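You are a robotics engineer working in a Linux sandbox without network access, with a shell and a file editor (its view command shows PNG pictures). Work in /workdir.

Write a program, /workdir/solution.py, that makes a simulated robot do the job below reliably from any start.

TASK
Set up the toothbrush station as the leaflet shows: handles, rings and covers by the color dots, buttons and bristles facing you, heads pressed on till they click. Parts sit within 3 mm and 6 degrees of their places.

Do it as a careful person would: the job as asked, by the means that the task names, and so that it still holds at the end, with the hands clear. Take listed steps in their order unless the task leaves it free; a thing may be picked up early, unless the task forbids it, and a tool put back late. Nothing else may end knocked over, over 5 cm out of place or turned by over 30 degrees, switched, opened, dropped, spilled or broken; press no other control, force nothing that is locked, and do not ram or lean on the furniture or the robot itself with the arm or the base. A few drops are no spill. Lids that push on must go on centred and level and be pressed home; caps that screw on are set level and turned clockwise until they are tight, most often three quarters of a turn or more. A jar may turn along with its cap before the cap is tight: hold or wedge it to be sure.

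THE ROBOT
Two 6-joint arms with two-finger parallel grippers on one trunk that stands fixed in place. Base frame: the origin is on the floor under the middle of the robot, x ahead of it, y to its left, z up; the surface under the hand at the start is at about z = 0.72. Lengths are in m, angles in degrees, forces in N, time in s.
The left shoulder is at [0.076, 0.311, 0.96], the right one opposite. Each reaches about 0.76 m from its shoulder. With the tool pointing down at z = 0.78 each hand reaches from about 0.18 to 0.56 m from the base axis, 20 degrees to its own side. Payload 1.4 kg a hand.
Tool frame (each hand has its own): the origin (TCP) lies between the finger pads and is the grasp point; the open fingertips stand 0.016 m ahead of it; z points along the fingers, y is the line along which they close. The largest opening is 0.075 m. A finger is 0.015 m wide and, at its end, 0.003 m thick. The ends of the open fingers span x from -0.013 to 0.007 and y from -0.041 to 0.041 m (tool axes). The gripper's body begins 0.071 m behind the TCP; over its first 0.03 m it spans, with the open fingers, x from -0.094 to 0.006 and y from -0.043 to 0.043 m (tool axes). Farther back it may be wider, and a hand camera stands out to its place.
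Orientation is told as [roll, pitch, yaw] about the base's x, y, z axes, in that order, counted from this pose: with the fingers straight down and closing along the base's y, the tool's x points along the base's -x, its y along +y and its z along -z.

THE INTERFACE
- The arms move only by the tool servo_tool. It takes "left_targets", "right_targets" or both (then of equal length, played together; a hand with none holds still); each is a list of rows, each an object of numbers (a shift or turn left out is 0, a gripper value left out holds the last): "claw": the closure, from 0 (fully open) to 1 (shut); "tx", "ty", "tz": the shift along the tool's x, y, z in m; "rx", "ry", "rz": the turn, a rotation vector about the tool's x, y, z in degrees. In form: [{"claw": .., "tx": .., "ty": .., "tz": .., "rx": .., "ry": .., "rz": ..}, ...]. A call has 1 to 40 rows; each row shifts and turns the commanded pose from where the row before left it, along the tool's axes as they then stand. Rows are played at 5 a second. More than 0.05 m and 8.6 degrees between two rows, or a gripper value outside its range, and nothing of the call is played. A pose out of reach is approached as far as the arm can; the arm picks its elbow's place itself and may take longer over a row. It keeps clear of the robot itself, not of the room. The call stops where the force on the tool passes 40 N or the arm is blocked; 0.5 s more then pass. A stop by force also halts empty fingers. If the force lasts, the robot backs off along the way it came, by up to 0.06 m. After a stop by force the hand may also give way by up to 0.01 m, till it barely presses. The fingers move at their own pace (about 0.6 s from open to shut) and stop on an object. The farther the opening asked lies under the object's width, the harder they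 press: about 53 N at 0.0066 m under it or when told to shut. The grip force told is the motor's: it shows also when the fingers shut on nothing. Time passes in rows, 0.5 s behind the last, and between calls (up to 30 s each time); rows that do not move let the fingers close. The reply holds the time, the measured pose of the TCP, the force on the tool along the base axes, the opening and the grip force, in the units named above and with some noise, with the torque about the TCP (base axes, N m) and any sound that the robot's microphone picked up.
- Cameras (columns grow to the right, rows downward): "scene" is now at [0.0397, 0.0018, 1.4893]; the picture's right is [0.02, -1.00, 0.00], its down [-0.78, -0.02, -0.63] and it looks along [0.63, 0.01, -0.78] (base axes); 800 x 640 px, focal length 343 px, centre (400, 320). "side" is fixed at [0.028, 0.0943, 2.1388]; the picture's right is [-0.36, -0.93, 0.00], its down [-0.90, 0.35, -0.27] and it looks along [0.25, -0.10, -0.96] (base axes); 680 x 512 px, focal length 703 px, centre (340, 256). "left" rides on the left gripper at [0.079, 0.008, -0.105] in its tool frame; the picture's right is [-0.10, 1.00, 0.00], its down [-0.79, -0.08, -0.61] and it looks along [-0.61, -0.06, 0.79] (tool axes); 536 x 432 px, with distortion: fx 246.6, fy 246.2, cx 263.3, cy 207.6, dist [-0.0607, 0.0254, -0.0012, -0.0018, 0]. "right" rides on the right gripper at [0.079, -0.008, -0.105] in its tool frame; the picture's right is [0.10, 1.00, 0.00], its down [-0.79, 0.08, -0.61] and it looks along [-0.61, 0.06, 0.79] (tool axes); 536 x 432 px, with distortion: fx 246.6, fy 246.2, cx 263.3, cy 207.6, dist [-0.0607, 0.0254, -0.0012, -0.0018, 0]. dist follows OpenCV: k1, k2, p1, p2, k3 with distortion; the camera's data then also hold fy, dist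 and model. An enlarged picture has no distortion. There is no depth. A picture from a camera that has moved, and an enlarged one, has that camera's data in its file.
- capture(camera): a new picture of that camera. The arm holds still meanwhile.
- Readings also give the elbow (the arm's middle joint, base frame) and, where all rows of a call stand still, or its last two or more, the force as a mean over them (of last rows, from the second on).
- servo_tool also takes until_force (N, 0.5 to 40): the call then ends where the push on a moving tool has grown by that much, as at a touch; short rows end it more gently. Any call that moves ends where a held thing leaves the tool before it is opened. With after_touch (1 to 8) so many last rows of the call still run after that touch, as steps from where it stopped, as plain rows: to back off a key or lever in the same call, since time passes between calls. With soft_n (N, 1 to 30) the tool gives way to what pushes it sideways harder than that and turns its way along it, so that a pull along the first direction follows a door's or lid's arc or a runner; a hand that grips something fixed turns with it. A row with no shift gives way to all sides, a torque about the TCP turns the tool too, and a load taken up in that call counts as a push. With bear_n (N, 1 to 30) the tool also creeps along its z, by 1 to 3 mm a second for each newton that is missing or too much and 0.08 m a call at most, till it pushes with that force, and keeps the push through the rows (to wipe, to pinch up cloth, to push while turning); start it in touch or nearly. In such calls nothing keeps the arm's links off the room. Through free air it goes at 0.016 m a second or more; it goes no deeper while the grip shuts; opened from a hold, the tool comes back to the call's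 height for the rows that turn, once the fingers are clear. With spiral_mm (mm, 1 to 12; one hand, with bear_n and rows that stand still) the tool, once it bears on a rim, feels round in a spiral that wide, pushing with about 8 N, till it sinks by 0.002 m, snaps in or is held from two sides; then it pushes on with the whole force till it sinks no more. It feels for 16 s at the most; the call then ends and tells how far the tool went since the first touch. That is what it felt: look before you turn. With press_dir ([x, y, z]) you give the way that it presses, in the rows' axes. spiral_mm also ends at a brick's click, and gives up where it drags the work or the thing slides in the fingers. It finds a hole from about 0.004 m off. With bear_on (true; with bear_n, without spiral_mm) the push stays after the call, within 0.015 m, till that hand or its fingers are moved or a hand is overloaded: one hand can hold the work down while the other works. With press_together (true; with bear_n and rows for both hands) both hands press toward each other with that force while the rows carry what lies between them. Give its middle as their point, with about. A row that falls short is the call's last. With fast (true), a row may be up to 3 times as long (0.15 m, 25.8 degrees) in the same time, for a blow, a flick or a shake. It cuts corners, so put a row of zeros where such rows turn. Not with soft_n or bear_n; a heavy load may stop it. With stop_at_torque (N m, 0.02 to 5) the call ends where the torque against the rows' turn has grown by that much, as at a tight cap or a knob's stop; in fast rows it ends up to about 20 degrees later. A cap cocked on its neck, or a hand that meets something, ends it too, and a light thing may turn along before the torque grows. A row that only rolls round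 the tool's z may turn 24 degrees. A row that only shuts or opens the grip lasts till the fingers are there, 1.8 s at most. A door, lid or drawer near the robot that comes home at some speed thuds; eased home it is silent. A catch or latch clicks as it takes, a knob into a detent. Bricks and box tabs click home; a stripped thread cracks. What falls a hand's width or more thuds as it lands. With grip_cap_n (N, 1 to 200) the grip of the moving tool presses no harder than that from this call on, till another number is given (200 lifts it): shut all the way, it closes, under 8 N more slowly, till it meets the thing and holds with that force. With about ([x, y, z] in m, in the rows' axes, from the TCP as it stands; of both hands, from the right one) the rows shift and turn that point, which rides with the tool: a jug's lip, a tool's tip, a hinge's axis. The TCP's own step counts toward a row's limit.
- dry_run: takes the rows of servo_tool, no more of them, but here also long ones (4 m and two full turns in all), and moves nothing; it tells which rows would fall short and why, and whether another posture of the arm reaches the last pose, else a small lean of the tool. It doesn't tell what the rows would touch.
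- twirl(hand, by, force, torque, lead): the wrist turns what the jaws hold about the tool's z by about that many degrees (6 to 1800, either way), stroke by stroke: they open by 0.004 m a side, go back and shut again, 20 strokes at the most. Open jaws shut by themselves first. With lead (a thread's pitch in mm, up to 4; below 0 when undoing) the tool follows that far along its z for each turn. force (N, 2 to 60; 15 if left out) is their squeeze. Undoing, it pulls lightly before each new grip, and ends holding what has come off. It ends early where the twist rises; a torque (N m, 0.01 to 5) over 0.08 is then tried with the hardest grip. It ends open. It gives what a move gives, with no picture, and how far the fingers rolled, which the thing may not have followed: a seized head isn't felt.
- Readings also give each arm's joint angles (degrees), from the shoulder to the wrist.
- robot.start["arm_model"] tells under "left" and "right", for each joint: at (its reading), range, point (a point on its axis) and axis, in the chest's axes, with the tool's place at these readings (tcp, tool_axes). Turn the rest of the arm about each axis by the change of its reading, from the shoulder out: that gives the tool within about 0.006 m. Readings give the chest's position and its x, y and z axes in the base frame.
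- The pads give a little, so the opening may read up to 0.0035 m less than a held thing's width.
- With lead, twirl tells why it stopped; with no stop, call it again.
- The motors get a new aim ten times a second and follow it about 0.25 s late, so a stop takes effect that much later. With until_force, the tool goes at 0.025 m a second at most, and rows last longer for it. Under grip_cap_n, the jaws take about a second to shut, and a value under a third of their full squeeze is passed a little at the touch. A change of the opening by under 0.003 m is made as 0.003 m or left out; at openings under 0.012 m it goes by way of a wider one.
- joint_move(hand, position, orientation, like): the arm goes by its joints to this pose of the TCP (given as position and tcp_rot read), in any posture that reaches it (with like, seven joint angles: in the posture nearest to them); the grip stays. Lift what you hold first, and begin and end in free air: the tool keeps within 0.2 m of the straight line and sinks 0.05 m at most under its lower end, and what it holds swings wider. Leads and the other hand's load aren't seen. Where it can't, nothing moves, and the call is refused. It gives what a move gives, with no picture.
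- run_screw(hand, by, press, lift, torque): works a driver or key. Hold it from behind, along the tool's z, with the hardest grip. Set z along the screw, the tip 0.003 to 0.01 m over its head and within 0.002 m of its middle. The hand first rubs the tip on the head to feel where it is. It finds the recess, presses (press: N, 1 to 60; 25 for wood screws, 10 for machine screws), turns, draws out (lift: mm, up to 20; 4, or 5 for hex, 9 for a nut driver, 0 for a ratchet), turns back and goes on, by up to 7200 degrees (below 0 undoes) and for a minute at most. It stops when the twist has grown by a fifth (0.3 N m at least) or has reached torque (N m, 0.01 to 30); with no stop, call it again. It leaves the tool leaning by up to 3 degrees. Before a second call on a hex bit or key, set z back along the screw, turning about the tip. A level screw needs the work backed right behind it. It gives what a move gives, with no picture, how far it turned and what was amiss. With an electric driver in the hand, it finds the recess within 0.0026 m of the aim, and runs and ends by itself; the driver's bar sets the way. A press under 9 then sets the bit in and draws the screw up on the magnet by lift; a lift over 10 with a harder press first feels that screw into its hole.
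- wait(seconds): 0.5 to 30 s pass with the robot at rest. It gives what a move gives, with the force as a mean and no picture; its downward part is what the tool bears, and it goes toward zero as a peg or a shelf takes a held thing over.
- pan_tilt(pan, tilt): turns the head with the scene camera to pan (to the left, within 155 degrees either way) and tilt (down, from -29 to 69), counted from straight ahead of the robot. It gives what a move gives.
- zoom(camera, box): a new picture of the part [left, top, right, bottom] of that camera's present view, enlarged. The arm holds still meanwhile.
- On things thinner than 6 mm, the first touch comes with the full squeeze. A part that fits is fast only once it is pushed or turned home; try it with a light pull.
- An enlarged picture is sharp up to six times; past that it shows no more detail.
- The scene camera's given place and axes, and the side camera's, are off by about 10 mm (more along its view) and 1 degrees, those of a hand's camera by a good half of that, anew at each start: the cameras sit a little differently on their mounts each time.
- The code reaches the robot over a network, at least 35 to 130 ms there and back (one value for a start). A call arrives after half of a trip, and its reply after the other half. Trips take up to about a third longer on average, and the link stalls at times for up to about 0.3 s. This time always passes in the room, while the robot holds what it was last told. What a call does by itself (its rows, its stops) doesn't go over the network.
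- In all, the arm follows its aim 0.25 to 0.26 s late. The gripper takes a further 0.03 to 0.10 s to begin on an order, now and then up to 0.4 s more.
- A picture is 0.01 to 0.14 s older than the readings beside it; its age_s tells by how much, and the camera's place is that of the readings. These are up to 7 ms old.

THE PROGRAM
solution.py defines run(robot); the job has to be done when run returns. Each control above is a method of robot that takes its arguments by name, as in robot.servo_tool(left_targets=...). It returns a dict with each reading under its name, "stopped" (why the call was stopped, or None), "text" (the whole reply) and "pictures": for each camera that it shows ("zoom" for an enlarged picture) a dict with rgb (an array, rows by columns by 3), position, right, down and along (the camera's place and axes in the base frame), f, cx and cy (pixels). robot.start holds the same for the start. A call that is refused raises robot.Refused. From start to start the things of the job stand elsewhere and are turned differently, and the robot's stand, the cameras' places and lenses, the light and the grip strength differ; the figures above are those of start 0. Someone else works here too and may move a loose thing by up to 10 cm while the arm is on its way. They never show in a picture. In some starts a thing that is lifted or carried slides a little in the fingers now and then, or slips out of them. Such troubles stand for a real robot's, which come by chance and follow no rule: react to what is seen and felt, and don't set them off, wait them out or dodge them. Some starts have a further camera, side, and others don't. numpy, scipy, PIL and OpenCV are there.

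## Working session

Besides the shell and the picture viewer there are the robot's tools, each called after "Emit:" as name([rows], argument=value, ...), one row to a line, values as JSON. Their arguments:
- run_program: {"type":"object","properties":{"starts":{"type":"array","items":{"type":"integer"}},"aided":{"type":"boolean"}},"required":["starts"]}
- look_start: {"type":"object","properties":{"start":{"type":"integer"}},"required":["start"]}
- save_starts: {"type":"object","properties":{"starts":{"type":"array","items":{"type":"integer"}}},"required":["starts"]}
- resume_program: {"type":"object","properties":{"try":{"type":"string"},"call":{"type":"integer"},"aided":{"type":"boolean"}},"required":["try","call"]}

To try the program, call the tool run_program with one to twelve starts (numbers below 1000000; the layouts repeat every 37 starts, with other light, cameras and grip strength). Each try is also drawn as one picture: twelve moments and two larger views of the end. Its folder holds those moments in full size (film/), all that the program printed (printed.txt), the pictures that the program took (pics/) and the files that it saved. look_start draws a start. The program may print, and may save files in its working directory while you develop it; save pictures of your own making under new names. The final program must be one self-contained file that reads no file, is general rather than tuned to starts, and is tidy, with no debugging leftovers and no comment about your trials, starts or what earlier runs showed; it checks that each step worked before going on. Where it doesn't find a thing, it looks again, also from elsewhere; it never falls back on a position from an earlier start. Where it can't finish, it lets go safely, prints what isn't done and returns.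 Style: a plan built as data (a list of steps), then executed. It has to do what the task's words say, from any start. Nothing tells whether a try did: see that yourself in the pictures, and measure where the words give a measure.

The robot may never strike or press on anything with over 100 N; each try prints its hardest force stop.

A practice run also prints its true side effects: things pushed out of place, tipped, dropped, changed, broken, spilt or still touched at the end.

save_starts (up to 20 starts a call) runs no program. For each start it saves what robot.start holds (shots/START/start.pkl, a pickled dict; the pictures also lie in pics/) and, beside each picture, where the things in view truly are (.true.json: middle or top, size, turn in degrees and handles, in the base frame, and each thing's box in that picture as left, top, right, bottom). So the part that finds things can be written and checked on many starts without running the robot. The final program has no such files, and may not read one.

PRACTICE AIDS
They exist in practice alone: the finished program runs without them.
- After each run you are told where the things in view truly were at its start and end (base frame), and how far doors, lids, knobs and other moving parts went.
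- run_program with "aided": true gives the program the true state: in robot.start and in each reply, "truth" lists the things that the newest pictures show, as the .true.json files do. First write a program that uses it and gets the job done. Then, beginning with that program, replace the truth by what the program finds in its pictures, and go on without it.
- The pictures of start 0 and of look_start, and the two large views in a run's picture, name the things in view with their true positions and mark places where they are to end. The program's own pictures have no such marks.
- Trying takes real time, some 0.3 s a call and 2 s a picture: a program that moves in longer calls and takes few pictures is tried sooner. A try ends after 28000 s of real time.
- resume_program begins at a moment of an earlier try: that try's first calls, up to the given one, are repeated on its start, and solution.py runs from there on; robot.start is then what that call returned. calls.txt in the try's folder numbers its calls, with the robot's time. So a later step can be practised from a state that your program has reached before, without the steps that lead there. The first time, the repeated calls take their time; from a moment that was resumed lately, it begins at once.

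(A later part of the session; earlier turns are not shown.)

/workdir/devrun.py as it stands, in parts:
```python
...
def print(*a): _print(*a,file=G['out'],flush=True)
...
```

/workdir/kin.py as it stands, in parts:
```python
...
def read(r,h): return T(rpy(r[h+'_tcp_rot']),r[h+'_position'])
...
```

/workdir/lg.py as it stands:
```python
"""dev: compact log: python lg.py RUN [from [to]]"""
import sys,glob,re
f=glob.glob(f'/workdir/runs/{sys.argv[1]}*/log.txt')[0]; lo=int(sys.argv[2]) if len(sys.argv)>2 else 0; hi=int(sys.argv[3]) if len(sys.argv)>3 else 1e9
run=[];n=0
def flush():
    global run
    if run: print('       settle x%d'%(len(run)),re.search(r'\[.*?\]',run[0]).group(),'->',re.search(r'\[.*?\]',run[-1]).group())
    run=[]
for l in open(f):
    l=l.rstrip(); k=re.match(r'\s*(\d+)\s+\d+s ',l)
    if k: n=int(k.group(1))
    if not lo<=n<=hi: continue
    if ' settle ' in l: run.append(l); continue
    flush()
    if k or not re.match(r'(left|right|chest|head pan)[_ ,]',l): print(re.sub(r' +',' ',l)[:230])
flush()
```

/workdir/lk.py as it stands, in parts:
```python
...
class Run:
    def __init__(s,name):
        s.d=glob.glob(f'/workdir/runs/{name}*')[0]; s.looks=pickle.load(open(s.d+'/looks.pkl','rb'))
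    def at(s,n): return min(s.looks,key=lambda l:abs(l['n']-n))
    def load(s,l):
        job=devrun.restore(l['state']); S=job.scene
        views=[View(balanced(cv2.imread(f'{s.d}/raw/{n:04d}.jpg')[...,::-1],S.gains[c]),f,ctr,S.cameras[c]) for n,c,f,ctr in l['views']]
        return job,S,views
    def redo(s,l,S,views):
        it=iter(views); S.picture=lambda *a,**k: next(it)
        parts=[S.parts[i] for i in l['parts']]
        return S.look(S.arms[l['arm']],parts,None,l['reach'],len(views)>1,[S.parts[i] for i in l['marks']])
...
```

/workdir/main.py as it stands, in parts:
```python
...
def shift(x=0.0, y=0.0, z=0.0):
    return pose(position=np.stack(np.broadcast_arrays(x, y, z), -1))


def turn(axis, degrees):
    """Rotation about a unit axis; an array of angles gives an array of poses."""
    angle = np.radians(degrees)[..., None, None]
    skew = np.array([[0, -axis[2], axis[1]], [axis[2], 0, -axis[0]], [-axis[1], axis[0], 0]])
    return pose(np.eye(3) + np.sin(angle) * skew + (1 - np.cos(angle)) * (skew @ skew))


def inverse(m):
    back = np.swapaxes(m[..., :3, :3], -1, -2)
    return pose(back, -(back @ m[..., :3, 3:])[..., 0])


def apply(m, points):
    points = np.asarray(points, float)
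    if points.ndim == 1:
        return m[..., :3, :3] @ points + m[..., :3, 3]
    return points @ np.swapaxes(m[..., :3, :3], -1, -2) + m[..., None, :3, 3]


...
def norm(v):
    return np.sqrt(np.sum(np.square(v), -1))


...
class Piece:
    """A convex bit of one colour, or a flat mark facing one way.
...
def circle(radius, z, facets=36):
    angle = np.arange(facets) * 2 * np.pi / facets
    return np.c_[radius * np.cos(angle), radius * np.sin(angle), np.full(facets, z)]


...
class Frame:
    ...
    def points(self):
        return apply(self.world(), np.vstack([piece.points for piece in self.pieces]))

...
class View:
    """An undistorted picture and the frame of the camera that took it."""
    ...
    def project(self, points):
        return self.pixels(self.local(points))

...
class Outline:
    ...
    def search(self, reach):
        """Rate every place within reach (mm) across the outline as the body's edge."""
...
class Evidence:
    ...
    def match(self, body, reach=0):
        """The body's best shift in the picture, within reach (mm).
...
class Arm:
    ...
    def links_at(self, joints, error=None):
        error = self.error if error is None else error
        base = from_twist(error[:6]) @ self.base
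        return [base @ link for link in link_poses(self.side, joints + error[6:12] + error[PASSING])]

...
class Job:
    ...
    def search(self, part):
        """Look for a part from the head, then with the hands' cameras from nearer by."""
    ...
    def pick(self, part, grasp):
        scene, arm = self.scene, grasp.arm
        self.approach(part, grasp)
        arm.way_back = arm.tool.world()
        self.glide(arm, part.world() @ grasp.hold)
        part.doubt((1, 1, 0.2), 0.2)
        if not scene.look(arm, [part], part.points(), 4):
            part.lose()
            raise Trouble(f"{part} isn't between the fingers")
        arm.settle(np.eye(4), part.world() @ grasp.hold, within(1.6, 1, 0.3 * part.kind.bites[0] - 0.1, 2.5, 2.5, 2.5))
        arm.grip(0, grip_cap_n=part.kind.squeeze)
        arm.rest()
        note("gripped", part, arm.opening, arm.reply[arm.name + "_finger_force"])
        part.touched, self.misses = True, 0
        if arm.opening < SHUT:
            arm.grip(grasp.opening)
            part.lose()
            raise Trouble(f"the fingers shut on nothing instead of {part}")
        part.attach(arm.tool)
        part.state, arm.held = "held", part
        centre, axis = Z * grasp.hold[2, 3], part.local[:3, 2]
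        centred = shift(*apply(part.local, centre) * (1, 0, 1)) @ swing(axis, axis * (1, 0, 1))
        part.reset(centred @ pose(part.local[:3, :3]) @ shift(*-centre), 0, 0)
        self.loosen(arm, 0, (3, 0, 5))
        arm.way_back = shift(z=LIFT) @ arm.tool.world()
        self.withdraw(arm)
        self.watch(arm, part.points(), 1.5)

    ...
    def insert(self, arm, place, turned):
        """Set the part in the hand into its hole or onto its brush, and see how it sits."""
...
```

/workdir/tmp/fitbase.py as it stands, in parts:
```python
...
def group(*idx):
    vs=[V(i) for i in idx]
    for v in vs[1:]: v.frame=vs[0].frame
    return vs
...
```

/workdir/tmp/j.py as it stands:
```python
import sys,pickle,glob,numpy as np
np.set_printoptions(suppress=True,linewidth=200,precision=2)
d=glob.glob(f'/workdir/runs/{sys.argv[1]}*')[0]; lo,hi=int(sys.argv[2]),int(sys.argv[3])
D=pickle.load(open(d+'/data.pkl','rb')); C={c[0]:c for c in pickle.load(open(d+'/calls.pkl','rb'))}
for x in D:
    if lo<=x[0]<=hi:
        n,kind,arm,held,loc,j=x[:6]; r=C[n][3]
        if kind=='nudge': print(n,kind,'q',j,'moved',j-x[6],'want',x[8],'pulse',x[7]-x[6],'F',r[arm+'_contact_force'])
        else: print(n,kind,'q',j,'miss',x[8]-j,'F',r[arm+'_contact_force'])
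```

View /workdir/tmp/a.png

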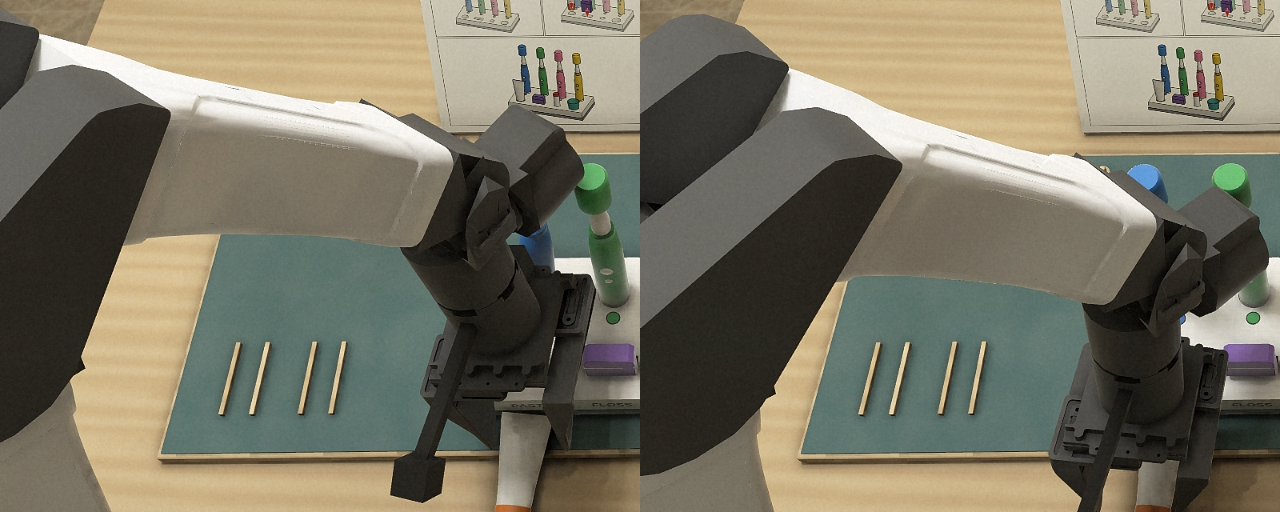

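```bash
cd /workdir && cat > tmp/wr.py <<'E'
import cv2,numpy as np,sys,pickle
sys.path.insert(0,'/workdir')
from lk import *
def show(run,n,shapes,pad=150):
    R=Run(run); l=R.at(n); job,S,views=R.load(l)
    v=[v for v,x in zip(views,l['views']) if x[1]=='scene'][0]
    a=S.arms[l.get('arm',0)]; L=a.links_at(a.joints); im=np.ascontiguousarray(np.clip(v.image*1.5,0,255).astype(np.uint8))
    for k,pts,col in shapes:
        p=v.project(apply(L[k],pts)); cv2.polylines(im,[cv2.convexHull(p.astype(np.int32))],True,col,1)
    c=v.project(L[4][:3,3]).astype(int); return im,c
cyl=lambda r,a,b,z: apply(shift(z=z)@turn(Y,90),np.vstack([circle(r,a),circle(r,b)]))
shapes=[(3,cyl(30,-40,-92,74.4),(0,255,0)),(3,apply(turn(X,90),np.vstack([circle(32,-35),circle(32,35)])),(255,0,0)),(6,np.vstack([circle(31,-108),circle(31,-200)])+(-44,0,0),(255,255,0))]
R=Run('018_start5'); L=[l for l in R.looks if 1290<l['n']<1400 and any(x[1]=='scene' for x in l['views'])]
ims=[]
l=R.at(1305); job,S,views=R.load(l); a=S.arms[0]
C={c[0]:c for c in pickle.load(open(R.d+'/calls.pkl','rb'))}
sv=[x for x in R.at(1297)['views'] if x[1]=='scene'][0]
for n,m in ((1304,1305),(1310,1311)):
    job,S,views=R.load(R.at(m)); a=S.arms[0]; Lk=a.links_at(a.joints)
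    im=cv2.imread(f'{R.d}/raw/{n}.jpg')[...,::-1]; v=View(im,sv[2],sv[3],S.head); im=np.ascontiguousarray(np.clip(im*1.8,0,255).astype(np.uint8))
    im=cv2.resize(im,None,fx=2,fy=2)
    for k,pts,col in shapes:
        p=v.project(apply(Lk[k],pts))*2; cv2.polylines(im,[cv2.convexHull(p.astype(np.int32))],True,col,1)
    c=(v.project(Lk[4][:3,3])*2).astype(int); ims.append(im[max(c[1]-300,0):c[1]+300,c[0]-330:c[0]+270][...,::-1])
cv2.imwrite('/workdir/tmp/a.png',np.hstack([cv2.resize(i,(600,600)) for i in ims]))
E
python tmp/wr.py
```

```text
(no output)
```

View /workdir/tmp/a.png

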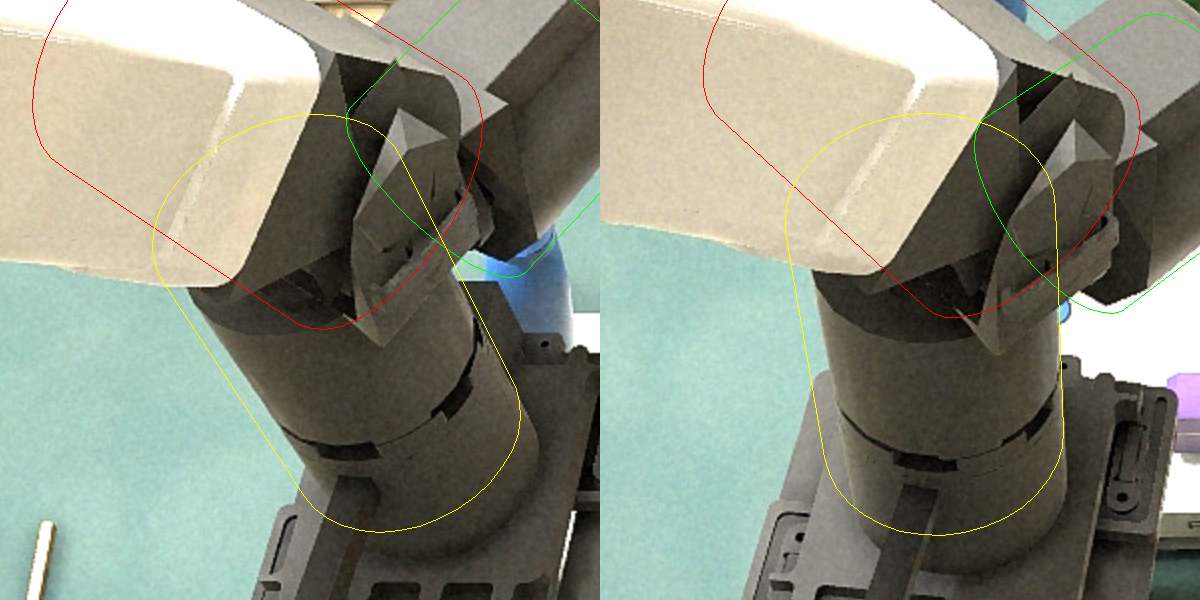

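```bash
cd /workdir && sed -i 's/max(c\[1\]-300,0):c\[1\]+300,c\[0\]-330:c\[0\]+270/max(c[1]-400,0):c[1]+200,c[0]-100:c[0]+500/; s/cyl(30,-40,-92,74.4)/cyl(33,-40,-100,74.4)/' tmp/wr.py && sed -i 's/im=cv2.resize(im,None,fx=2,fy=2)/im=cv2.resize(im,None,fx=2,fy=2); im=np.pad(im,((0,0),(0,400),(0,0)))/' tmp/wr.py && python tmp/wr.py && python -c "
import cv2; i=cv2.imread('/workdir/tmp/a.png'); cv2.imwrite('/workdir/tmp/a.png',cv2.resize(i,(900,450),interpolation=cv2.INTER_AREA))"
```

```text
(no output)
```

View /workdir/tmp/a.png

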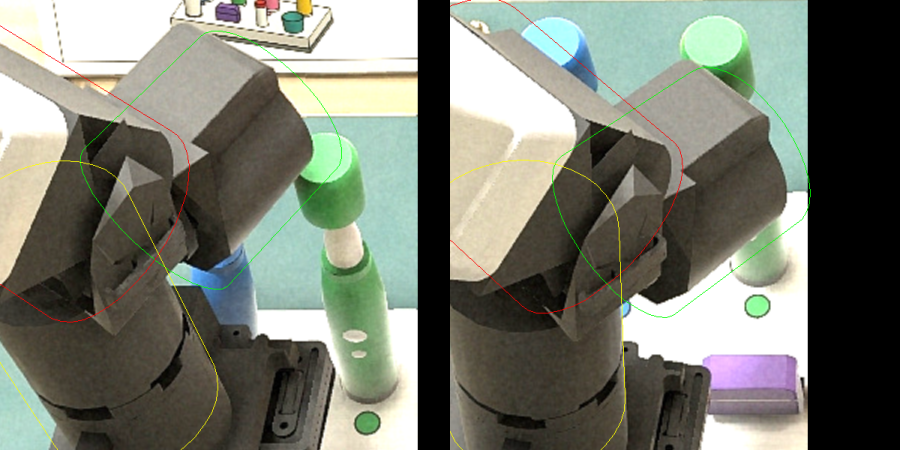

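```bash
cd /workdir && python lk.py 018_start5 3 400 795 810 826 && cp tmp/a.png tmp/b.png; for s in 1 2 3 4 6 7; do grep -a "look.*tube" runs/018_start$s/log.txt | awk -v s=$s '{for(i=1;i<=NF;i++) if($i=="tube"){printf "%s:%s ",$1,$(i+1);break}} END{print "  <-",s}'; grep -a "GRASP tube\|gripped tube" runs/018_start$s/log.txt | cut -c12-80; done
```

```text
795 the tube share 0.66 [-0.4 -0.3 -0.2  0.   0.1 -0. ]
810 the tube share 0.44 [ 1.5 -1.8  1.7 -0.8 -1.8 -2.3]
826 the tube share 0.67 [ 0.  -0.1  0.  -0.3 -0.  -0.1]
1007:0.69/235 1009:0.74/212 1014:0.55/208 1014:0.76/188 1017:0.59/156 1017:0.48/199 1023:0.61/128 1023:0.56/129 1026:0.61/128 1026:0.65/129 1029:0.58/128 1029:0.64/129 1033:0.67/132 1033:0.58/126 1040:0.81/132   <- 1
 GRASP tube left cost 14.8 pitch 10 side -90 z 53 open 42  cpu 127
 gripped tube 21.0 9.6
735:0.69/233 738:0.81/245 743:0.48/184 743:0.61/220 746:0.63/262 746:0.57/276 753:0.64/182 753:0.72/182 756:0.66/182 756:0.66/182 760:0.68/201 767:0.83/123   <- 2
 GRASP tube left cost 15.5 pitch 10 side -90 z 61 open 42  cpu 90
 gripped tube 18.9 12.3
726:0.75/219 728:0.77/202 734:0.55/167 734:0.74/183 737:0.39/241 737:0.59/241 747:0.73/186 752:0.71/186 756:0.64/169 756:0.72/151 763:0.80/124   <- 3
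 GRASP tube left cost 13.0 pitch 20 side -90 z 52 open 42  cpu 91
 gripped tube 21.3 9.8
984:0.80/231 987:0.84/225 993:0.49/165 993:0.45/250 996:0.53/193 996:0.64/193 1003:0.46/103 1003:0.46/106 1006:0.56/93 1006:0.46/82 1013:0.89/121 1019:0.72/118 1022:0.78/151 1028:0.61/155 1028:0.34/185 1031:0.55/170 1031:0.60/194 1037:0.54/108 1037:0.55/108 1043:0.54/106 1043:0.56/108 1048:0.55/106 1048:0.57/109 1051:0.56/106 1051:0.56/107 1055:0.54/79 1055:0.39/78 1062:0.79/111   <- 4
 GRASP tube left cost 5.1 pitch 30 side 180 z 51 open 55  cpu 103
 gripped tube 32.2 8.8
 GRASP tube left cost 5.6 pitch 30 side 180 z 59 open 55  cpu 107
 gripped tube 32.8 11.8
707:0.89/207 710:0.86/208 715:0.42/179 715:0.28/199 718:0.46/181 718:0.50/155 727:0.53/133 727:0.51/133 730:0.52/133 730:0.51/134 735:0.56/142 735:0.41/147 742:0.93/116   <- 6
 GRASP tube left cost 5.9 pitch 30 side 180 z 51 open 55  cpu 84
 gripped tube 31.7 11.6
826:0.63/249 826:0.64/248 831:0.60/242 831:0.77/237 838:0.51/206 838:0.46/215 841:0.54/281 841:0.58/285 848:0.64/188 848:0.63/192 852:0.64/209 852:0.73/210 859:0.82/148   <- 7
 GRASP tube right cost 8.7 pitch 20 side -90 z 52 open 42  cpu 99
 gripped tube 20.8 11.8
```

View /workdir/tmp/a.png

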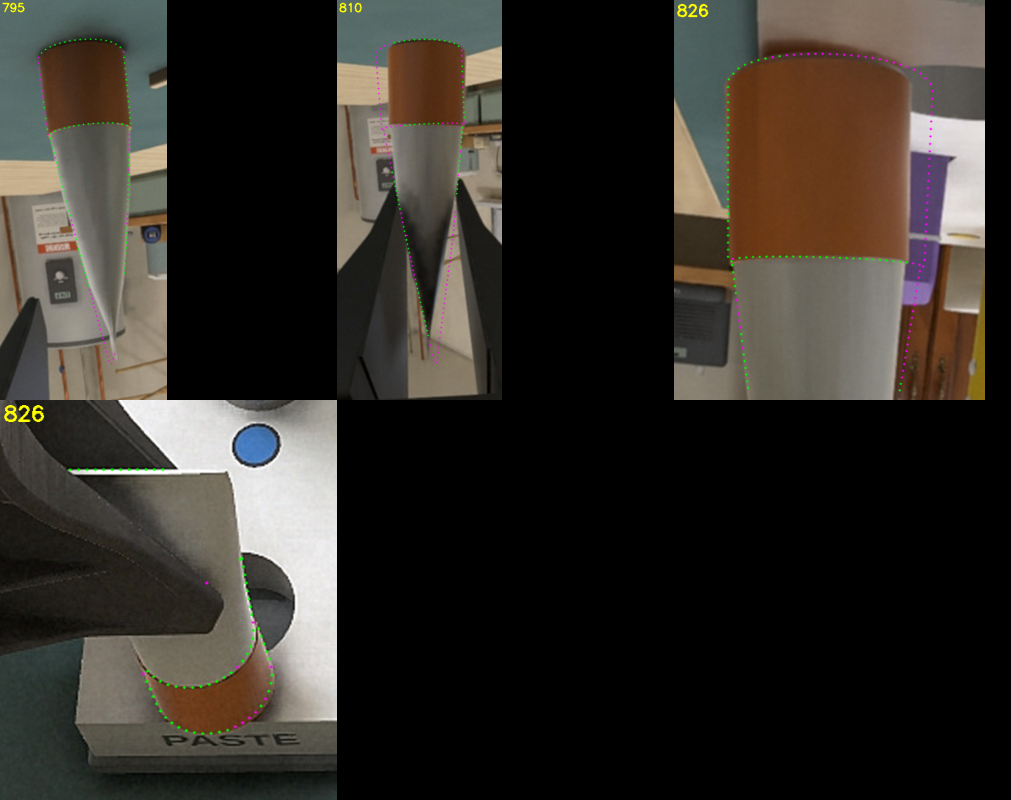

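```bash
cd /workdir && cat > tmp/sq.py <<'E'
import sys; sys.path.insert(0,'/workdir')
from lk import *
import main as m
m.note=lambda *a,**k:None
np.set_printoptions(precision=2,suppress=True,linewidth=200)
for run,ns in (('1',(1014,1017)),('2',(743,746)),('3',(734,737)),('4',(993,996)),('5',(810,814)),('6',(715,718)),('7',(838,841))):
    R=Run('018_start'+run)
    for n in ns:
        out=[]
        for sx in (1,1.06):
          for sy in (1,.95,.9,.85,.8):
            l=R.at(n); job,S,views=R.load(l); p=S.parts[l['parts'][0]]
            ax=inverse(p.local)[:3,1]*(1,1,0); ax/=norm(ax); bx=np.cross(Z,ax)
            M=np.eye(3)+(sy-1)*np.outer(ax,ax)+(sx-1)*np.outer(bx,bx)
            p.pieces=[Piece(q.colour,q.points@M) for q in p.pieces]
            out.append(R.redo(l,S,views))
        a=S.arms[l['arm']]
        print(run,n,ax.round(1),'F',a.reply.get(a.name+'_finger_force'),'w %.1f'%a.opening,np.array(out).reshape(2,-1).tolist().__repr__().replace('00000','')[:0],np.array(out[:5]),np.array(out[5:]))
E
python tmp/sq.py
```

```text
Traceback (most recent call last):
  File "/workdir/tmp/sq.py", line 12, in <module>
    l=R.at(n); job,S,views=R.load(l); p=S.parts[l['parts'][0]]
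                                                ~^^^^^^^^^
KeyError: 'parts'
```

```bash
cd /workdir && sed -i 's/l=R.at(n); job/l=min([x for x in R.looks if x["kind"]=="look"],key=lambda l:abs(l["n"]-n)); job/' tmp/sq.py && python tmp/sq.py 2>&1 | tail -16
```

```text
Traceback (most recent call last):
  File "/workdir/tmp/sq.py", line 12, in <module>
    l=min([x for x in R.looks if x["kind"]=="look"],key=lambda l:abs(l["n"]-n)); job,S,views=R.load(l); p=S.parts[l['parts'][0]]
ValueError: min() iterable argument is empty
```

```bash
cd /workdir && sed -i "s/R=Run('018_start'+run)/R=Run('018_start'+run+'\/')/" tmp/sq.py && sed -i "s#glob.glob(f'/workdir/runs/{name}\*')\[0\]#sorted(glob.glob(f'/workdir/runs/{name.rstrip(\"/\")}*'))[0]#" lk.py && sed -i "s#glob.glob(f'/workdir/runs/{sys.argv\[1\]}\*/log.txt')\[0\]#sorted(glob.glob(f'/workdir/runs/{sys.argv[1]}*'))[0]+'/log.txt'#" lg.py && sed -i "s#d=glob.glob(f'/workdir/runs/{sys.argv\[1\]}\*')\[0\]#d=sorted(glob.glob(f'/workdir/runs/{sys.argv[1]}*'))[0]#" tmp/j.py && python --version && python tmp/sq.py 2>&1 | tail -16
```

```text
Python 3.13.15
1 1014 [1. 0. 0.] F 11.0 w 21.0  [0.78 0.84 0.77 0.75 0.57] [0.79 0.81 0.76 0.6  0.49]
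1 1017 [1.  0.1 0. ] F 10.5 w 21.0  [0.61 0.69 0.83 0.69 0.64] [0.51 0.63 0.74 0.74 0.53]
2 743 [ 1. -0.  0.] F 12.3 w 18.9  [0.51 0.78 0.83 0.86 0.59] [0.63 0.74 0.85 0.83 0.58]
2 746 [ 1. -0.  0.] F 12.2 w 18.9  [0.62 0.71 0.83 0.75 0.63] [0.54 0.59 0.71 0.54 0.45]
3 734 [1. 0. 0.] F 9.4 w 21.3  [0.75 0.91 0.75 0.79 0.52] [0.69 0.89 0.76 0.75 0.52]
3 737 [1.  0.1 0. ] F 9.5 w 21.3  [0.6  0.72 0.71 0.63 0.55] [0.62 0.55 0.58 0.52 0.46]
4 993 [ 0. -1.  0.] F 8.8 w 32.2  [0.55 0.7  0.67 0.62 0.41] [0.68 0.67 0.65 0.66 0.43]
4 996 [ 0. -1. -0.] F 8.7 w 32.2  [0.65 0.71 0.81 0.56 0.4 ] [0.58 0.61 0.78 0.53 0.42]
5 810 [ 1. -0. -0.] F 10.2 w 19.7  [0.44 0.47 0.64 0.4  0.45] [0.56 0.39 0.6  0.38 0.47]
5 814 [ 1. -0. -0.] F 12.6 w 18.3  [0.62 0.63 0.67 0.66 0.45] [0.48 0.62 0.58 0.65 0.47]
6 715 [-0. -1. -0.] F 11.8 w 31.7  [0.39 0.68 0.82 0.74 0.57] [0.41 0.72 0.81 0.72 0.53]
6 718 [-0. -1.  0.] F 11.2 w 31.7  [0.54 0.6  0.83 0.65 0.51] [0.51 0.67 0.77 0.65 0.41]
7 838 [ 1.  0. -0.] F 11.9 w 20.8  [0.51 0.64 0.81 0.82 0.66] [0.45 0.65 0.81 0.69 0.58]
7 841 [1. 0. 0.] F 11.3 w 20.8  [0.54 0.74 0.7  0.58 0.55] [0.53 0.7  0.65 0.49 0.49]
```

```bash
cd /workdir && cat > tmp/sq2.py <<'E'
import sys; sys.path.insert(0,'/workdir')
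from lk import *
import main as m
m.note=lambda *a,**k:None
np.set_printoptions(precision=2,suppress=True,linewidth=200)
res={}
for run in '1236':
    R=Run('018_start'+run); cnt={}
    for l in R.looks:
        if l['kind']!='look': continue
        st=l['state']['parts'][l['parts'][0]]
        if st[1]!='held': continue
        job,S,views=R.load(l); p=S.parts[l['parts'][0]]
        if p.sort in('tube','handle','head') or cnt.get(p.sort,0)>=3: continue
        cnt[p.sort]=cnt.get(p.sort,0)+1; out=[]
        for sy in (1.03,1,.97,.94):
            job,S,views=R.load(l); p=S.parts[l['parts'][0]]
            ax=inverse(p.local)[:3,1]*(1,1,0); ax/=norm(ax)
            M=np.eye(3)+(sy-1)*np.outer(ax,ax)
            p.pieces=[Piece(q.colour,q.points@M,q.edges,q.facing) for q in p.pieces]
            out.append(R.redo(l,S,views))
        res.setdefault(p.sort,[]).append(out)
for k,v in res.items(): print(k,np.mean(v,0),np.bincount(np.argmax(v,1),minlength=4))
E
python tmp/sq2.py 2>&1 | tail
```

```text
ring [0.88 0.86 0.88 0.82] [3 3 6 0]
cover [0.79 0.86 0.79 0.69] [ 0 11  1  0]
floss [0.86 0.91 0.88 0.82] [2 7 3 0]
cup [0.65 0.85 0.73 0.64] [ 0 12  0  0]
timer [0.64 0.65 0.64 0.58] [4 5 3 0]
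```

```bash
cd /workdir && python lg.py 018_start1 835 935 | cut -c1-150
```

```text
 835 1142s look st 0.97/669 floss 0.95/114 | tool [0.1 0.4 0.3 -0.1 0.0 0.1] floss [0.1 0.0 0.0 0.0 -0.1 0.2]
       settle x1 [0.5 0.8 -0.2 -0.1 0.0 0.3] -> [0.5 0.8 -0.2 -0.1 0.0 0.3]
 835 1142s lined up floss [-1.0 -1.3 3.9 -0.1 0.1 0.4]
 840 1149s look st 0.97/613 floss 0.83/144 | tool [0.1 -0.3 -0.2 0.0 -0.0 0.0] floss [-0.1 0.4 0.1 0.2 0.1 0.1]
 840 1149s lowered floss [0.2 1.0 -1.2 0.8 -0.3 0.6]
 841 1152s seated floss [-0.9 -9.1 13.0 -1.1 -0.3 0.6] [-1.1, -0.2, 5.8]
 847 1157s look st 0.95/771 floss 0.42/112 | tool [0.1 -0.2 0.3 0.1 0.1 0.0] floss [0.9 -0.5 4.1 0.5 0.0 0.5]
 847 1157s look st 0.90/810 floss 0.34/192 | tool [0.0 -0.2 0.3 0.0 0.1 0.0] floss [7.5 -5.1 -15.3 9.2 -3.9 4.6]
 847 1157s placed floss [-0.9 0.4 4.1 0.0 -0.7 -178.8]
 truth purple floss case [0.27, 0.012, 0.773] -90.0 53
 849 1157s GRASP floss left cost 13.9 pitch 20 side 90 z 45 open 30 cpu 109
 849 1157s travel right 28 4.4
 851 1167s travel left 28 8.3
 854 1174s look st 0.90/177 floss 0.49/155 | tool [-0.3 -0.4 -0.2 0.2 -0.1 0.0] floss [-1.4 -2.1 3.8 -0.3 0.8 0.0]
 854 1174s look st 0.92/198 floss 0.60/119 | tool [-0.3 -0.4 -0.2 0.2 -0.1 0.1] floss [-1.9 -14.5 2.2 1.2 1.6 -0.8]
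 855 1174s SURVEY floss UNSEEN
 855 1174s TROUBLE the floss has moved
 857 1174s GRASP floss left cost 12.1 pitch 20 side 90 z 45 open 30 cpu 111
 858 1176s travel left 28 9.3
 861 1178s look st 0.92/208 floss 0.58/153 | tool [0.1 0.1 -0.1 -0.0 -0.0 -0.1] floss [-0.0 1.2 0.1 0.8 -0.2 0.0]
 861 1178s look st 0.91/196 floss 0.45/122 | tool [0.1 0.1 -0.2 -0.0 -0.0 -0.1] floss [-0.5 3.6 5.6 7.5 0.1 -0.5]
 862 1178s SURVEY floss UNSEEN
       settle x2 [1.0 -0.5 -0.2 -0.1 0.3 -0.0] -> [0.4 -0.4 -0.2 -0.1 0.1 -0.0]
 865 1184s look st 0.87/243 floss 0.52/150 | tool [0.5 0.3 -0.2 -0.0 0.0 -0.0] floss [0.5 2.8 0.5 0.4 -0.1 0.0]
 865 1184s look st 0.87/243 floss 0.55/146 | tool [0.5 0.3 -0.3 -0.0 0.1 -0.0] floss [-0.3 5.3 -0.3 1.7 -0.0 2.1]
       settle x3 [3.4 -2.4 -0.1 0.1 0.3 -0.1] -> [0.3 -0.6 0.1 0.1 -0.3 -0.1]
 869 1190s gripped floss 15.7 16.3
 871 1192s look st 0.96/219 floss 0.43/186 | tool [-0.3 -0.3 -0.1 0.0 -0.0 0.1] floss [0.2 0.7 -0.2 -1.1 -0.2 -0.5]
 871 1192s look st 0.84/218 floss 0.40/173 | tool [-0.2 -0.5 -0.1 -0.1 -0.0 0.1] floss [-0.7 1.2 -8.7 0.5 0.1 1.4]
 871 1192s put floss 7.9 home [-36.0 30.0 -22.0] 180.0
 871 1192s travel left 28 7.7
 874 1195s look st 0.99/777 floss 0.45/189 | tool [0.0 -0.2 0.3 -0.0 0.1 0.0] floss [-0.2 0.4 -0.2 -0.7 0.2 0.3]
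 874 1195s look st 0.99/784 floss 0.58/138 | tool [-0.0 -0.2 0.3 -0.0 0.1 0.0] floss [-1.1 16.6 -0.1 24.1 0.9 0.8]
       settle x9 [-0.0 9.0 -0.3 11.8 0.4 0.5] -> [-0.3 1.7 -0.1 0.4 0.5 0.2]
 887 1218s look st 0.93/505 floss 0.51/121 | tool [-0.4 0.1 0.6 0.1 -0.1 0.0] floss [-0.1 -0.1 0.1 -0.0 0.1 0.1]
 887 1218s look st 0.94/491 floss 0.45/125 | tool [-0.7 -0.3 -0.2 -0.5 0.6 0.2] floss [0.1 -1.6 0.4 -2.1 -0.2 0.1]
       settle x3 [-0.7 3.1 -0.3 0.4 0.4 0.0] -> [-0.6 -0.5 -0.2 0.3 0.5 0.5]
 891 1221s look st 0.93/506 floss 0.50/124 | tool [-0.5 -0.2 -0.0 0.0 -0.1 0.1] floss [-0.0 -0.0 -0.0 -0.1 0.0 0.1]
 891 1221s look st 0.93/537 floss 0.48/124 | tool [-0.2 0.1 -1.6 -0.1 0.3 0.2] floss [0.1 -1.3 0.0 -2.3 -0.2 0.1]
       settle x1 [-0.2 0.7 -0.2 0.3 0.4 0.5] -> [-0.2 0.7 -0.2 0.3 0.4 0.5]
 891 1221s lined up floss [-1.2 2.3 3.8 0.7 0.9 0.7]
 896 1226s look st 0.96/472 floss 0.65/111 | tool [-0.1 0.7 0.3 -0.1 -0.1 -0.1] floss [-0.1 -0.2 0.2 -0.2 0.1 -0.1]
 896 1226s look st 0.96/491 floss 0.76/106 | tool [-0.1 0.8 0.3 0.0 -0.1 -0.1] floss [-0.0 3.2 1.8 6.8 0.4 -1.0]
 896 1226s lowered floss [0.1 1.4 -2.7 6.2 0.8 -0.4]
 897 1229s seated floss [0.1 -0.6 12.0 6.2 1.4 -0.6] [-0.7, 1.2, 5.5]
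 903 1234s look st 0.93/450 floss 0.50/121 | tool [1.0 0.2 1.3 0.0 0.2 -0.1] floss [-0.3 -1.1 -2.4 1.6 0.8 1.0]
 903 1234s look st 0.96/437 floss 0.79/136 | tool [1.8 0.3 -0.1 -0.1 0.3 -0.1] floss [1.9 -8.4 13.8 7.2 -1.4 -0.4]
 903 1234s placed floss [-1.9 8.4 13.8 2.3 11.3 178.6]
 truth purple floss case [0.27, 0.014, 0.773] -90.0 44
 905 1234s GRASP floss left cost 22.2 pitch 0 side 90 z 47 open 30 cpu 117
 906 1237s travel left 28 5.5
 909 1240s look st 0.90/229 floss 0.68/122 | tool [-1.2 -0.7 -0.1 0.2 -0.1 0.2] floss [-0.2 -6.6 -1.5 0.2 0.1 0.1]
 909 1240s look st 0.89/195 floss 0.49/121 | tool [-1.3 -0.6 -0.1 0.2 -0.1 0.2] floss [-0.6 -2.7 2.7 0.2 0.3 -0.7]
 910 1240s SURVEY floss at [-37. 30. 5.] tilt 2
 910 1240s TROUBLE the floss has moved
 912 1240s GRASP floss left cost 11.5 pitch 20 side 90 z 45 open 30 cpu 119
 913 1242s travel left 28 8.8
 916 1246s look st 0.92/186 floss 0.58/122 | tool [0.0 -0.3 -0.4 0.1 0.1 -0.0] floss [-0.4 -3.3 8.6 4.2 -0.9 3.2]
 916 1246s look st 0.91/197 floss 0.82/125 | tool [0.1 -0.3 -0.6 0.1 0.1 -0.0] floss [-1.3 0.0 11.0 23.8 0.4 3.1]
 916 1246s TROUBLE the floss has moved
 918 1246s GRASP floss right cost 11.6 pitch 20 side -90 z 45 open 30 cpu 120
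 918 1246s travel left 28 11.1
 920 1254s travel right 28 12.2
 923 1261s look st 0.79/207 floss 0.73/192 | tool [-0.3 -0.1 1.9 0.1 0.1 0.2] floss [1.4 5.8 1.0 6.0 -1.6 -0.1]
       settle x2 [1.5 1.0 0.8 0.5 -1.9 -0.2] -> [1.0 -0.3 0.0 0.6 -2.1 -0.1]
 926 1266s look st 0.76/174 floss 0.68/191 | tool [-0.9 0.1 0.4 0.2 -0.1 -0.1] floss [0.0 -0.0 0.0 0.1 -0.3 0.1]
 926 1266s look st 0.80/190 floss 0.83/190 | tool [-0.7 -0.1 0.5 0.0 -0.3 -0.1] floss [-0.0 8.0 -2.3 10.4 -0.5 0.3]
       settle x1 [0.3 0.1 -1.1 0.3 -4.3 0.1] -> [0.3 0.1 -1.1 0.3 -4.3 0.1]
 928 1270s gripped floss 15.7 16.2
 930 1272s look st 0.84/166 floss 0.86/177 | tool [-0.7 0.7 0.3 -0.0 -0.0 -0.1] floss [0.1 0.4 -0.6 0.6 -0.4 0.1]
 930 1272s put floss 8.3 home [-36.0 30.0 -22.0] 180.0
 930 1272s travel right 28 8.0
 933 1278s look st 0.99/852 floss 0.93/219 | tool [0.9 -0.1 -1.0 0.1 0.3 0.1] floss [0.6 -1.6 -0.7 -0.1 -0.3 0.8]
       settle x3 [0.6 1.4 0.1 0.3 -0.2 0.4] -> [8.3 8.6 -0.1 0.2 -0.1 -0.1]
```

```bash
cd /workdir && cat > tmp/ins.py <<'E'
import sys,glob,re,numpy as np
np.set_printoptions(precision=1,suppress=True,linewidth=200)
R={}
for pre in sys.argv[1:]:
  for d in sorted(glob.glob(f'/workdir/runs/{pre}*')):
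    cur={}
    for l in open(d+'/log.txt'):
        k=re.match(r'\s*(\d+)\s+\d+s (lined up|lowered|seated|placed) (.*?) \[(.*?)\](.*)',l)
        if k:
            n,tag,name,v,rest=k.groups(); v=np.array([float(x) for x in v.split()]); cur.setdefault(tag,[]).append(v)
            if tag=='seated': cur['F']=rest.strip()
            if tag=='placed': R.setdefault(name.split()[-1],[]).append((d[-11:].split('/')[-1]+':'+n,cur)); cur={}
for k,L in R.items():
    good=lambda c: abs(c['placed'][0][2])<2.5 and np.hypot(*c['placed'][0][3:5])<4.5
    G=[c for _,c in L if good(c)]
    print('==',k,len(L),'good',len(G),'retries',sum(len(c.get('lowered',[0]))-1 for _,c in L))
    for tag in ('lowered','seated'):
        A=np.array([c[tag][-1] for c in G if tag in c])
        if len(A): print('  ',tag,'z',np.percentile(A[:,2],[0,10,50,90,100]),'xy',np.percentile(np.hypot(A[:,0],A[:,1]),[50,90,100]))
    for n,c in L:
        if not good(c): print('   BAD',n,*[c[t][-1] for t in ('lowered','seated','placed') if t in c],c.get('F',''))
E
python tmp/ins.py 017_start0 017_start5 017_start7 018
```

```text
== handle 44 good 44 retries 0
   lowered z [-6.  -4.1 -2.8 -2.  -1.6] xy [0.9 1.2 2.8]
   seated z [ 0.1  0.3  1.2  2.1 19.5] xy [0.7 1.7 8. ]
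== ring 40 good 40 retries 9
   lowered z [-5.6 -4.7 -3.  -1.4 -1.2] xy [0.5 1.  1.4]
== head 40 good 40 retries 3
   lowered z [-6.1 -5.4 -4.  -2.6 -1.6] xy [0.6 0.9 1.2]
   seated z [ 5.2  5.5  7.5 11.1 11.9] xy [2.7 8.7 9.5]
== cover 43 good 39 retries 0
   lowered z [-12.6  -8.5  -4.8  -3.   -2.7] xy [0.5 0.9 1.7]
   seated z [-0.2  0.2  0.6  3.1  4.3] xy [1.2 2.8 4.3]
   BAD 017_start7:685 [-0.2 -0.2 -4.5  0.2  0.5  1.3] [ 3.7 -4.8  1.  -1.  -0.4  1.3] [ 1.3  1.   1.1  0.3 -7.2  1.2] [2.4, -1.7, 0.6]
   BAD 018_start1:663 [-0.5 -0.3 -5.9 -0.5  1.5 -0.4] [ 3.   0.7  0.9 -0.2  1.  -0.4] [  2.6   0.4   0.8   7.8  -9.8 -75.2] [3.1, -3.7, 3.1]
   BAD 018_start2:579 [-0.1  0.5 -4.8  0.2  1.1  0.6] [4.9 2.3 0.7 0.8 0.  0.5] [  1.2  -0.5   0.5   4.4  -4.9 -74.5] [0.2, -0.8, 0.4]
   BAD 018_start6:629 [ 0.   0.1 -6.3 -0.2  1.9  0.4] [ 1.8  0.5  3.3 -0.2  1.5  0.4] [ 1.2  0.5  0.1 -2.  -5.7 30.4] [-2.9, -1.9, -1.9]
== floss 10 good 8 retries 7
   lowered z [-5.5 -4.3 -3.3 -1.3 -1.3] xy [1.  1.2 1.3]
   seated z [0.3 0.5 1.3 2.4 2.7] xy [0.8 1.4 1.6]
   BAD 018_start1:847 [ 0.2  1.  -1.2  0.8 -0.3  0.6] [-0.9 -9.1 13.  -1.1 -0.3  0.6] [  -0.9    0.4    4.1    0.    -0.7 -178.8] [-1.1, -0.2, 5.8]
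   BAD 018_start1:903 [ 0.1  1.4 -2.7  6.2  0.8 -0.4] [ 0.1 -0.6 12.   6.2  1.4 -0.6] [ -1.9   8.4  13.8   2.3  11.3 178.6] [-0.7, 1.2, 5.5]
== tube 11 good 11 retries 4
   lowered z [-4.  -3.3 -2.3 -1.6 -1.5] xy [ 0.4  2.3 81.7]
   seated z [ 0.1  0.2  0.5  1.2 14.1] xy [ 0.8  2.  37.5]
== cup 9 good 8 retries 1
   lowered z [-5.4 -4.5 -2.6 -1.9 -1.8] xy [0.3 0.8 0.8]
   seated z [0.4 0.8 1.8 2.2 2.3] xy [1.1 1.8 1.8]
   BAD 018_start2:802 [-0.2  0.4 -1.4  0.3 -0.4  0.9] [  6.3 -12.4  16.5  -2.8  -2.4   1. ] [ 1.3 -1.7 18.2  6.7  0.2  1. ] [0.2, 0.8, -0.5]
== timer 9 good 9 retries 0
   lowered z [-4.  -3.9 -3.1 -2.2 -2. ] xy [1.  2.  2.2]
   seated z [-0.1 -0.1  0.4  2.4  3. ] xy [0.6 1.4 1.4]
```

```bash
cd /workdir && python lg.py 018_start4 305 325 | cut -c1-150; echo; python lg.py 018_start4 385 440 | grep -v "settle" | cut -c1-130; python lk.py 018_start4 4 300 314b 314 493b 493 403 437 | cut -c1-80
```

```text
 305 425s look st 0.99/419 yellow ring 0.98/36 yellow handle 0.90/276 | tool [1.1 -0.5 0.3 0.1 0.2 0.0] yellow ring [0.1 -0.4 -0.8 -0.3 -0.0 -0.0] yel
 305 425s placed yellow ring [-0.1 -0.4 -0.8 -0.3 0.1 -29.2]
 truth yellow name ring [0.437, -0.113, 0.865] -116.0 0
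 305 425s == saved green ring
 307 425s GRASP green ring right cost 3.4 pitch 20 side -0 z 14 open 34 cpu 50
 307 425s travel left 28 9.8
 309 433s travel right 28 21.4
 312 437s look green ring 0.87/76 | tool [1.2 0.3 0.1 -0.0 0.2 -0.0] green ring [2.5 -0.6 -0.5 0.0 0.1 0.0]
       settle x1 [0.2 0.7 -0.4 0.0 -0.1 0.1] -> [0.2 0.7 -0.4 0.0 -0.1 0.1]
 314 440s look green ring 0.35/38 | tool [0.0 0.6 0.0 -0.1 0.0 -0.0] green ring [0.0 -0.7 0.1 -0.0 0.0 -0.0]
 314 440s look green ring 0.10/31 | tool [-3.2 0.5 -1.6 -0.1 -0.5 0.0] green ring [-2.5 -0.5 -2.7 -0.0 0.2 0.0]
 314 440s TROUBLE the green ring isn't between the fingers
 315 443s travel right 28 27.7
 318 448s SURVEY green ring at [ 172. -232. -19.] tilt 0
 318 448s GRASP green ring right cost 3.4 pitch 20 side -0 z 14 open 34 cpu 51
 319 450s travel right 28 21.4
 322 455s look green ring 0.88/86 | tool [1.1 0.1 0.1 -0.0 0.2 -0.0] green ring [2.4 -0.1 -0.3 -0.0 0.1 -0.0]
       settle x2 [-0.7 -1.1 -0.4 -0.0 -0.1 -0.0] -> [1.6 -0.1 -0.5 -0.3 0.4 -0.0]

 385 534s look st 0.98/482 blue ring 0.63/62 blue handle 0.77/335 | tool [0.0 -0.3 -0.1 0.0 0.1 0.1] blue ring [0.0 0.0 -0.2 -0.1 
 385 534s look st 0.98/487 blue ring 0.65/65 blue handle 0.79/332 | tool [0.3 -0.2 -0.4 0.0 0.0 0.1] blue ring [0.1 0.2 -0.2 -0.2 
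 388 535s look st 0.98/485 blue ring 0.61/65 blue handle 0.78/348 | tool [-0.2 -0.0 0.1 0.0 0.0 -0.0] blue ring [0.1 -0.1 -0.1 -0.
 388 535s look st 0.98/500 blue ring 0.72/66 blue handle 0.80/347 | tool [-0.1 0.0 -0.0 -0.1 0.1 -0.1] blue ring [0.5 -0.1 -0.1 -0
 388 535s lined up blue ring [1.7 -1.0 6.5 -0.9 -1.9 -1.8]
 393 541s look st 0.98/472 blue ring 0.84/43 blue handle 0.72/290 | tool [-0.2 -0.3 -0.4 -0.0 -0.1 0.1] blue ring [-0.0 -0.0 0.1 -
 393 541s lowered blue ring [0.5 -0.1 -0.7 -1.8 -2.5 -2.1]
 400 549s look st 0.98/504 blue ring 0.89/65 blue handle 0.81/341 | tool [0.1 1.4 -0.2 -0.0 0.0 -0.2] blue ring [0.2 -0.2 -0.0 -0.
 405 553s look st 0.98/514 blue ring 0.85/74 blue handle 0.81/346 | tool [0.0 -0.3 0.3 -0.0 -0.0 0.1] blue ring [0.0 -0.0 0.0 -0.1
 409 556s look st 0.98/512 blue ring 0.85/71 blue handle 0.80/347 | tool [0.0 0.2 -0.0 0.0 -0.0 -0.1] blue ring [-0.1 0.1 0.0 0.0 
 409 556s lined up blue ring [1.4 -0.6 6.2 -1.0 -0.6 -0.9]
 414 561s look st 0.98/467 blue ring 0.81/54 blue handle 0.75/298 | tool [-0.2 -0.7 -0.2 0.0 -0.0 0.1] blue ring [0.1 -0.1 -0.1 -0
 414 561s lowered blue ring [0.2 0.3 -0.8 -1.0 -0.2 -1.1]
 418 565s look st 0.98/524 blue ring 0.84/71 blue handle 0.80/334 | tool [0.3 0.4 0.1 -0.0 0.1 -0.0] blue ring [-0.0 -0.0 0.1 -0.0
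 421 566s look st 0.99/520 blue ring 0.87/71 blue handle 0.81/341 | tool [-0.2 0.2 0.0 -0.0 -0.0 -0.0] blue ring [-0.0 -0.0 0.0 -0
 421 566s lined up blue ring [0.9 -0.6 5.9 -0.6 -0.2 1.3]
 426 572s look st 0.99/483 blue ring 0.79/53 blue handle 0.75/295 | tool [-0.1 -0.2 -0.2 0.1 -0.0 -0.0] blue ring [0.0 -0.0 -0.0 -
 426 572s lowered blue ring [-0.2 0.1 -1.1 -0.1 0.5 1.2]
 432 577s look st 0.97/525 blue ring 0.88/68 blue handle 0.81/333 | tool [0.2 0.7 0.2 -0.1 0.1 -0.1] blue ring [-0.0 0.0 0.1 0.0 0
 432 577s lined up blue ring [1.1 -0.1 5.1 -0.0 0.1 0.1]
 437 582s look st 0.99/487 blue ring 0.79/50 blue handle 0.75/296 | tool [-0.5 0.2 -0.2 0.0 -0.1 -0.1] blue ring [0.0 0.0 0.0 -0.0
 437 582s lowered blue ring [0.1 0.5 -0.8 0.4 0.7 0.1]
 437 582s TROUBLE the blue ring doesn't go in
 439 586s put blue ring 0.5 home [29.9 93.3 99.6] 0.0
 439 586s travel left 28 9.9
314 the green ring share 0.00 [0. 0. 0. 0. 0. 0.]
493 the pink ring share 0.00 [0. 0. 0. 0. 0. 0.]
405 the blue ring share 0.86 [ 0.  -0.   0.  -0.2  0.   0. ]
437 the blue ring share 0.76 [ 0.   0.   0.  -0.1 -0.1 -0. ]
```

View /workdir/tmp/a.png

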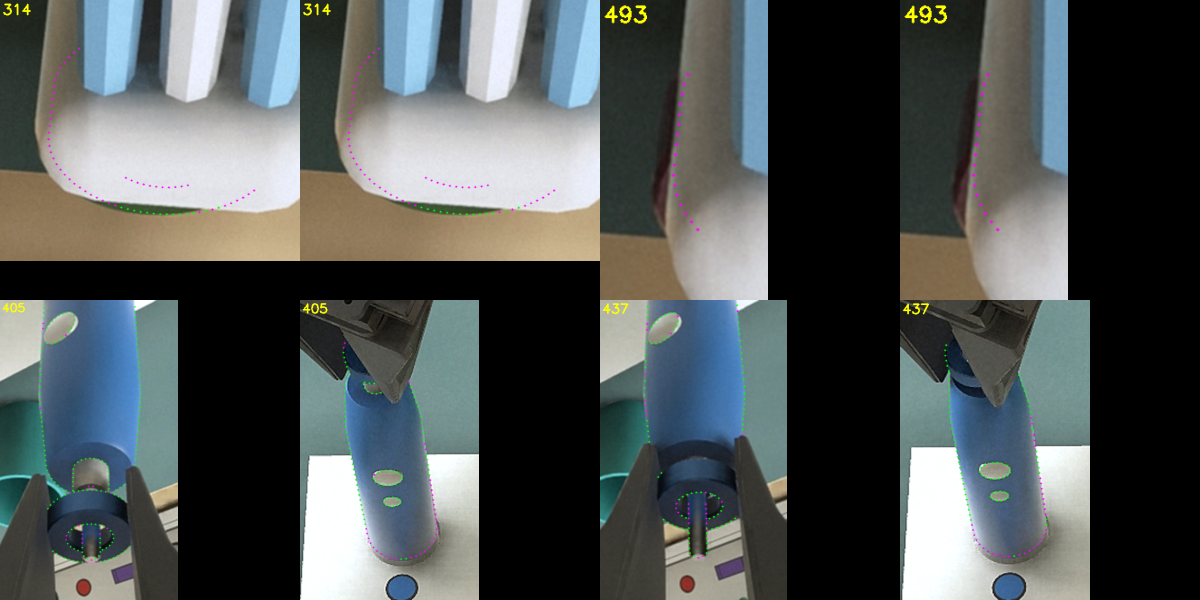

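```bash
cd /workdir && for s in 1 2 3 4 6 7; do python - $s <<'E'
import re,sys
L=open(f'runs/018_start{sys.argv[1]}/log.txt').read().split('\n'); out=[]
for i,l in enumerate(L):
    k=re.search(r'placed (\w+) (head|handle) \[(.*?)\]',l)
    if k: out.append(f"{k.group(1)[0]}{k.group(2)[:2]} {k.group(3).split()[-1]}/"+(str(float(L[i+1].split()[-2])+90) if 'truth' in L[i+1] else '?'))
print(sys.argv[1],'; '.join(out)); print('   ',[re.sub(r' z\d+','',x) for l in L if l.startswith('FINAL') for x in l[6:].split('; ') if 'handle' in x or 'head' in x])
E
done
```

```text
1 gha 0.8/4.0; yha -0.0/1.0; pha 0.8/1.0; bha -0.1/1.0; bhe 0.2/?; yhe -1.1/?; ghe 0.9/?; phe -0.6/?
    ['blue handle y1 t0', 'green handle y4 t0', 'pink handle y0 t0', 'yellow handle y0 t0']
2 gha -0.0/0.0; yha 0.7/1.0; pha 0.2/0.0; bha 0.6/0.0; bhe 0.8/?; yhe -3.5/?; ghe 0.1/?; phe -1.1/?
    ['blue handle y3 t0', 'green handle y1 t0', 'pink handle y0 t0', 'yellow handle y-2 t0']
3 gha 0.1/0.0; yha 0.5/0.0; pha -0.1/0.0; bha 0.2/0.0; bhe 1.6/?; yhe -2.2/?; ghe 0.7/?; phe -0.6/?
    ['blue handle y2 t0', 'green handle y0 t0', 'pink handle y0 t0', 'yellow handle y-2 t0']
4 gha 0.2/0.0; yha 7.9/11.0; yha 0.9/0.0; pha 0.4/0.0; bha 3.1/3.0; bha -0.1/2.0; bhe -0.8/?; yhe 0.7/?; ghe 0.1/?; phe 0.0/?
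    ['blue handle y4 t0', 'green handle y1 t0', 'pink handle y0 t0', 'yellow handle y1 t0']
6 gha -0.0/0.0; yha 0.6/0.0; pha -0.5/0.0; bha 0.2/0.0; bhe -1.1/?; yhe -0.5/?; ghe -0.2/?; phe -2.4/?
    ['blue handle y0 t0', 'green handle y0 t0', 'pink handle y-4 t0', 'yellow handle y0 t0']
7 gha 0.3/0.0; yha 0.7/1.0; pha 0.4/1.0; bha 0.8/0.0; bhe 1.4/?; yhe -4.5/?; ghe -0.6/?; phe -1.7/?
    ['blue handle y2 t0', 'green handle y1 t0', 'pink handle y1 t0', 'yellow handle y-3 t0']
```

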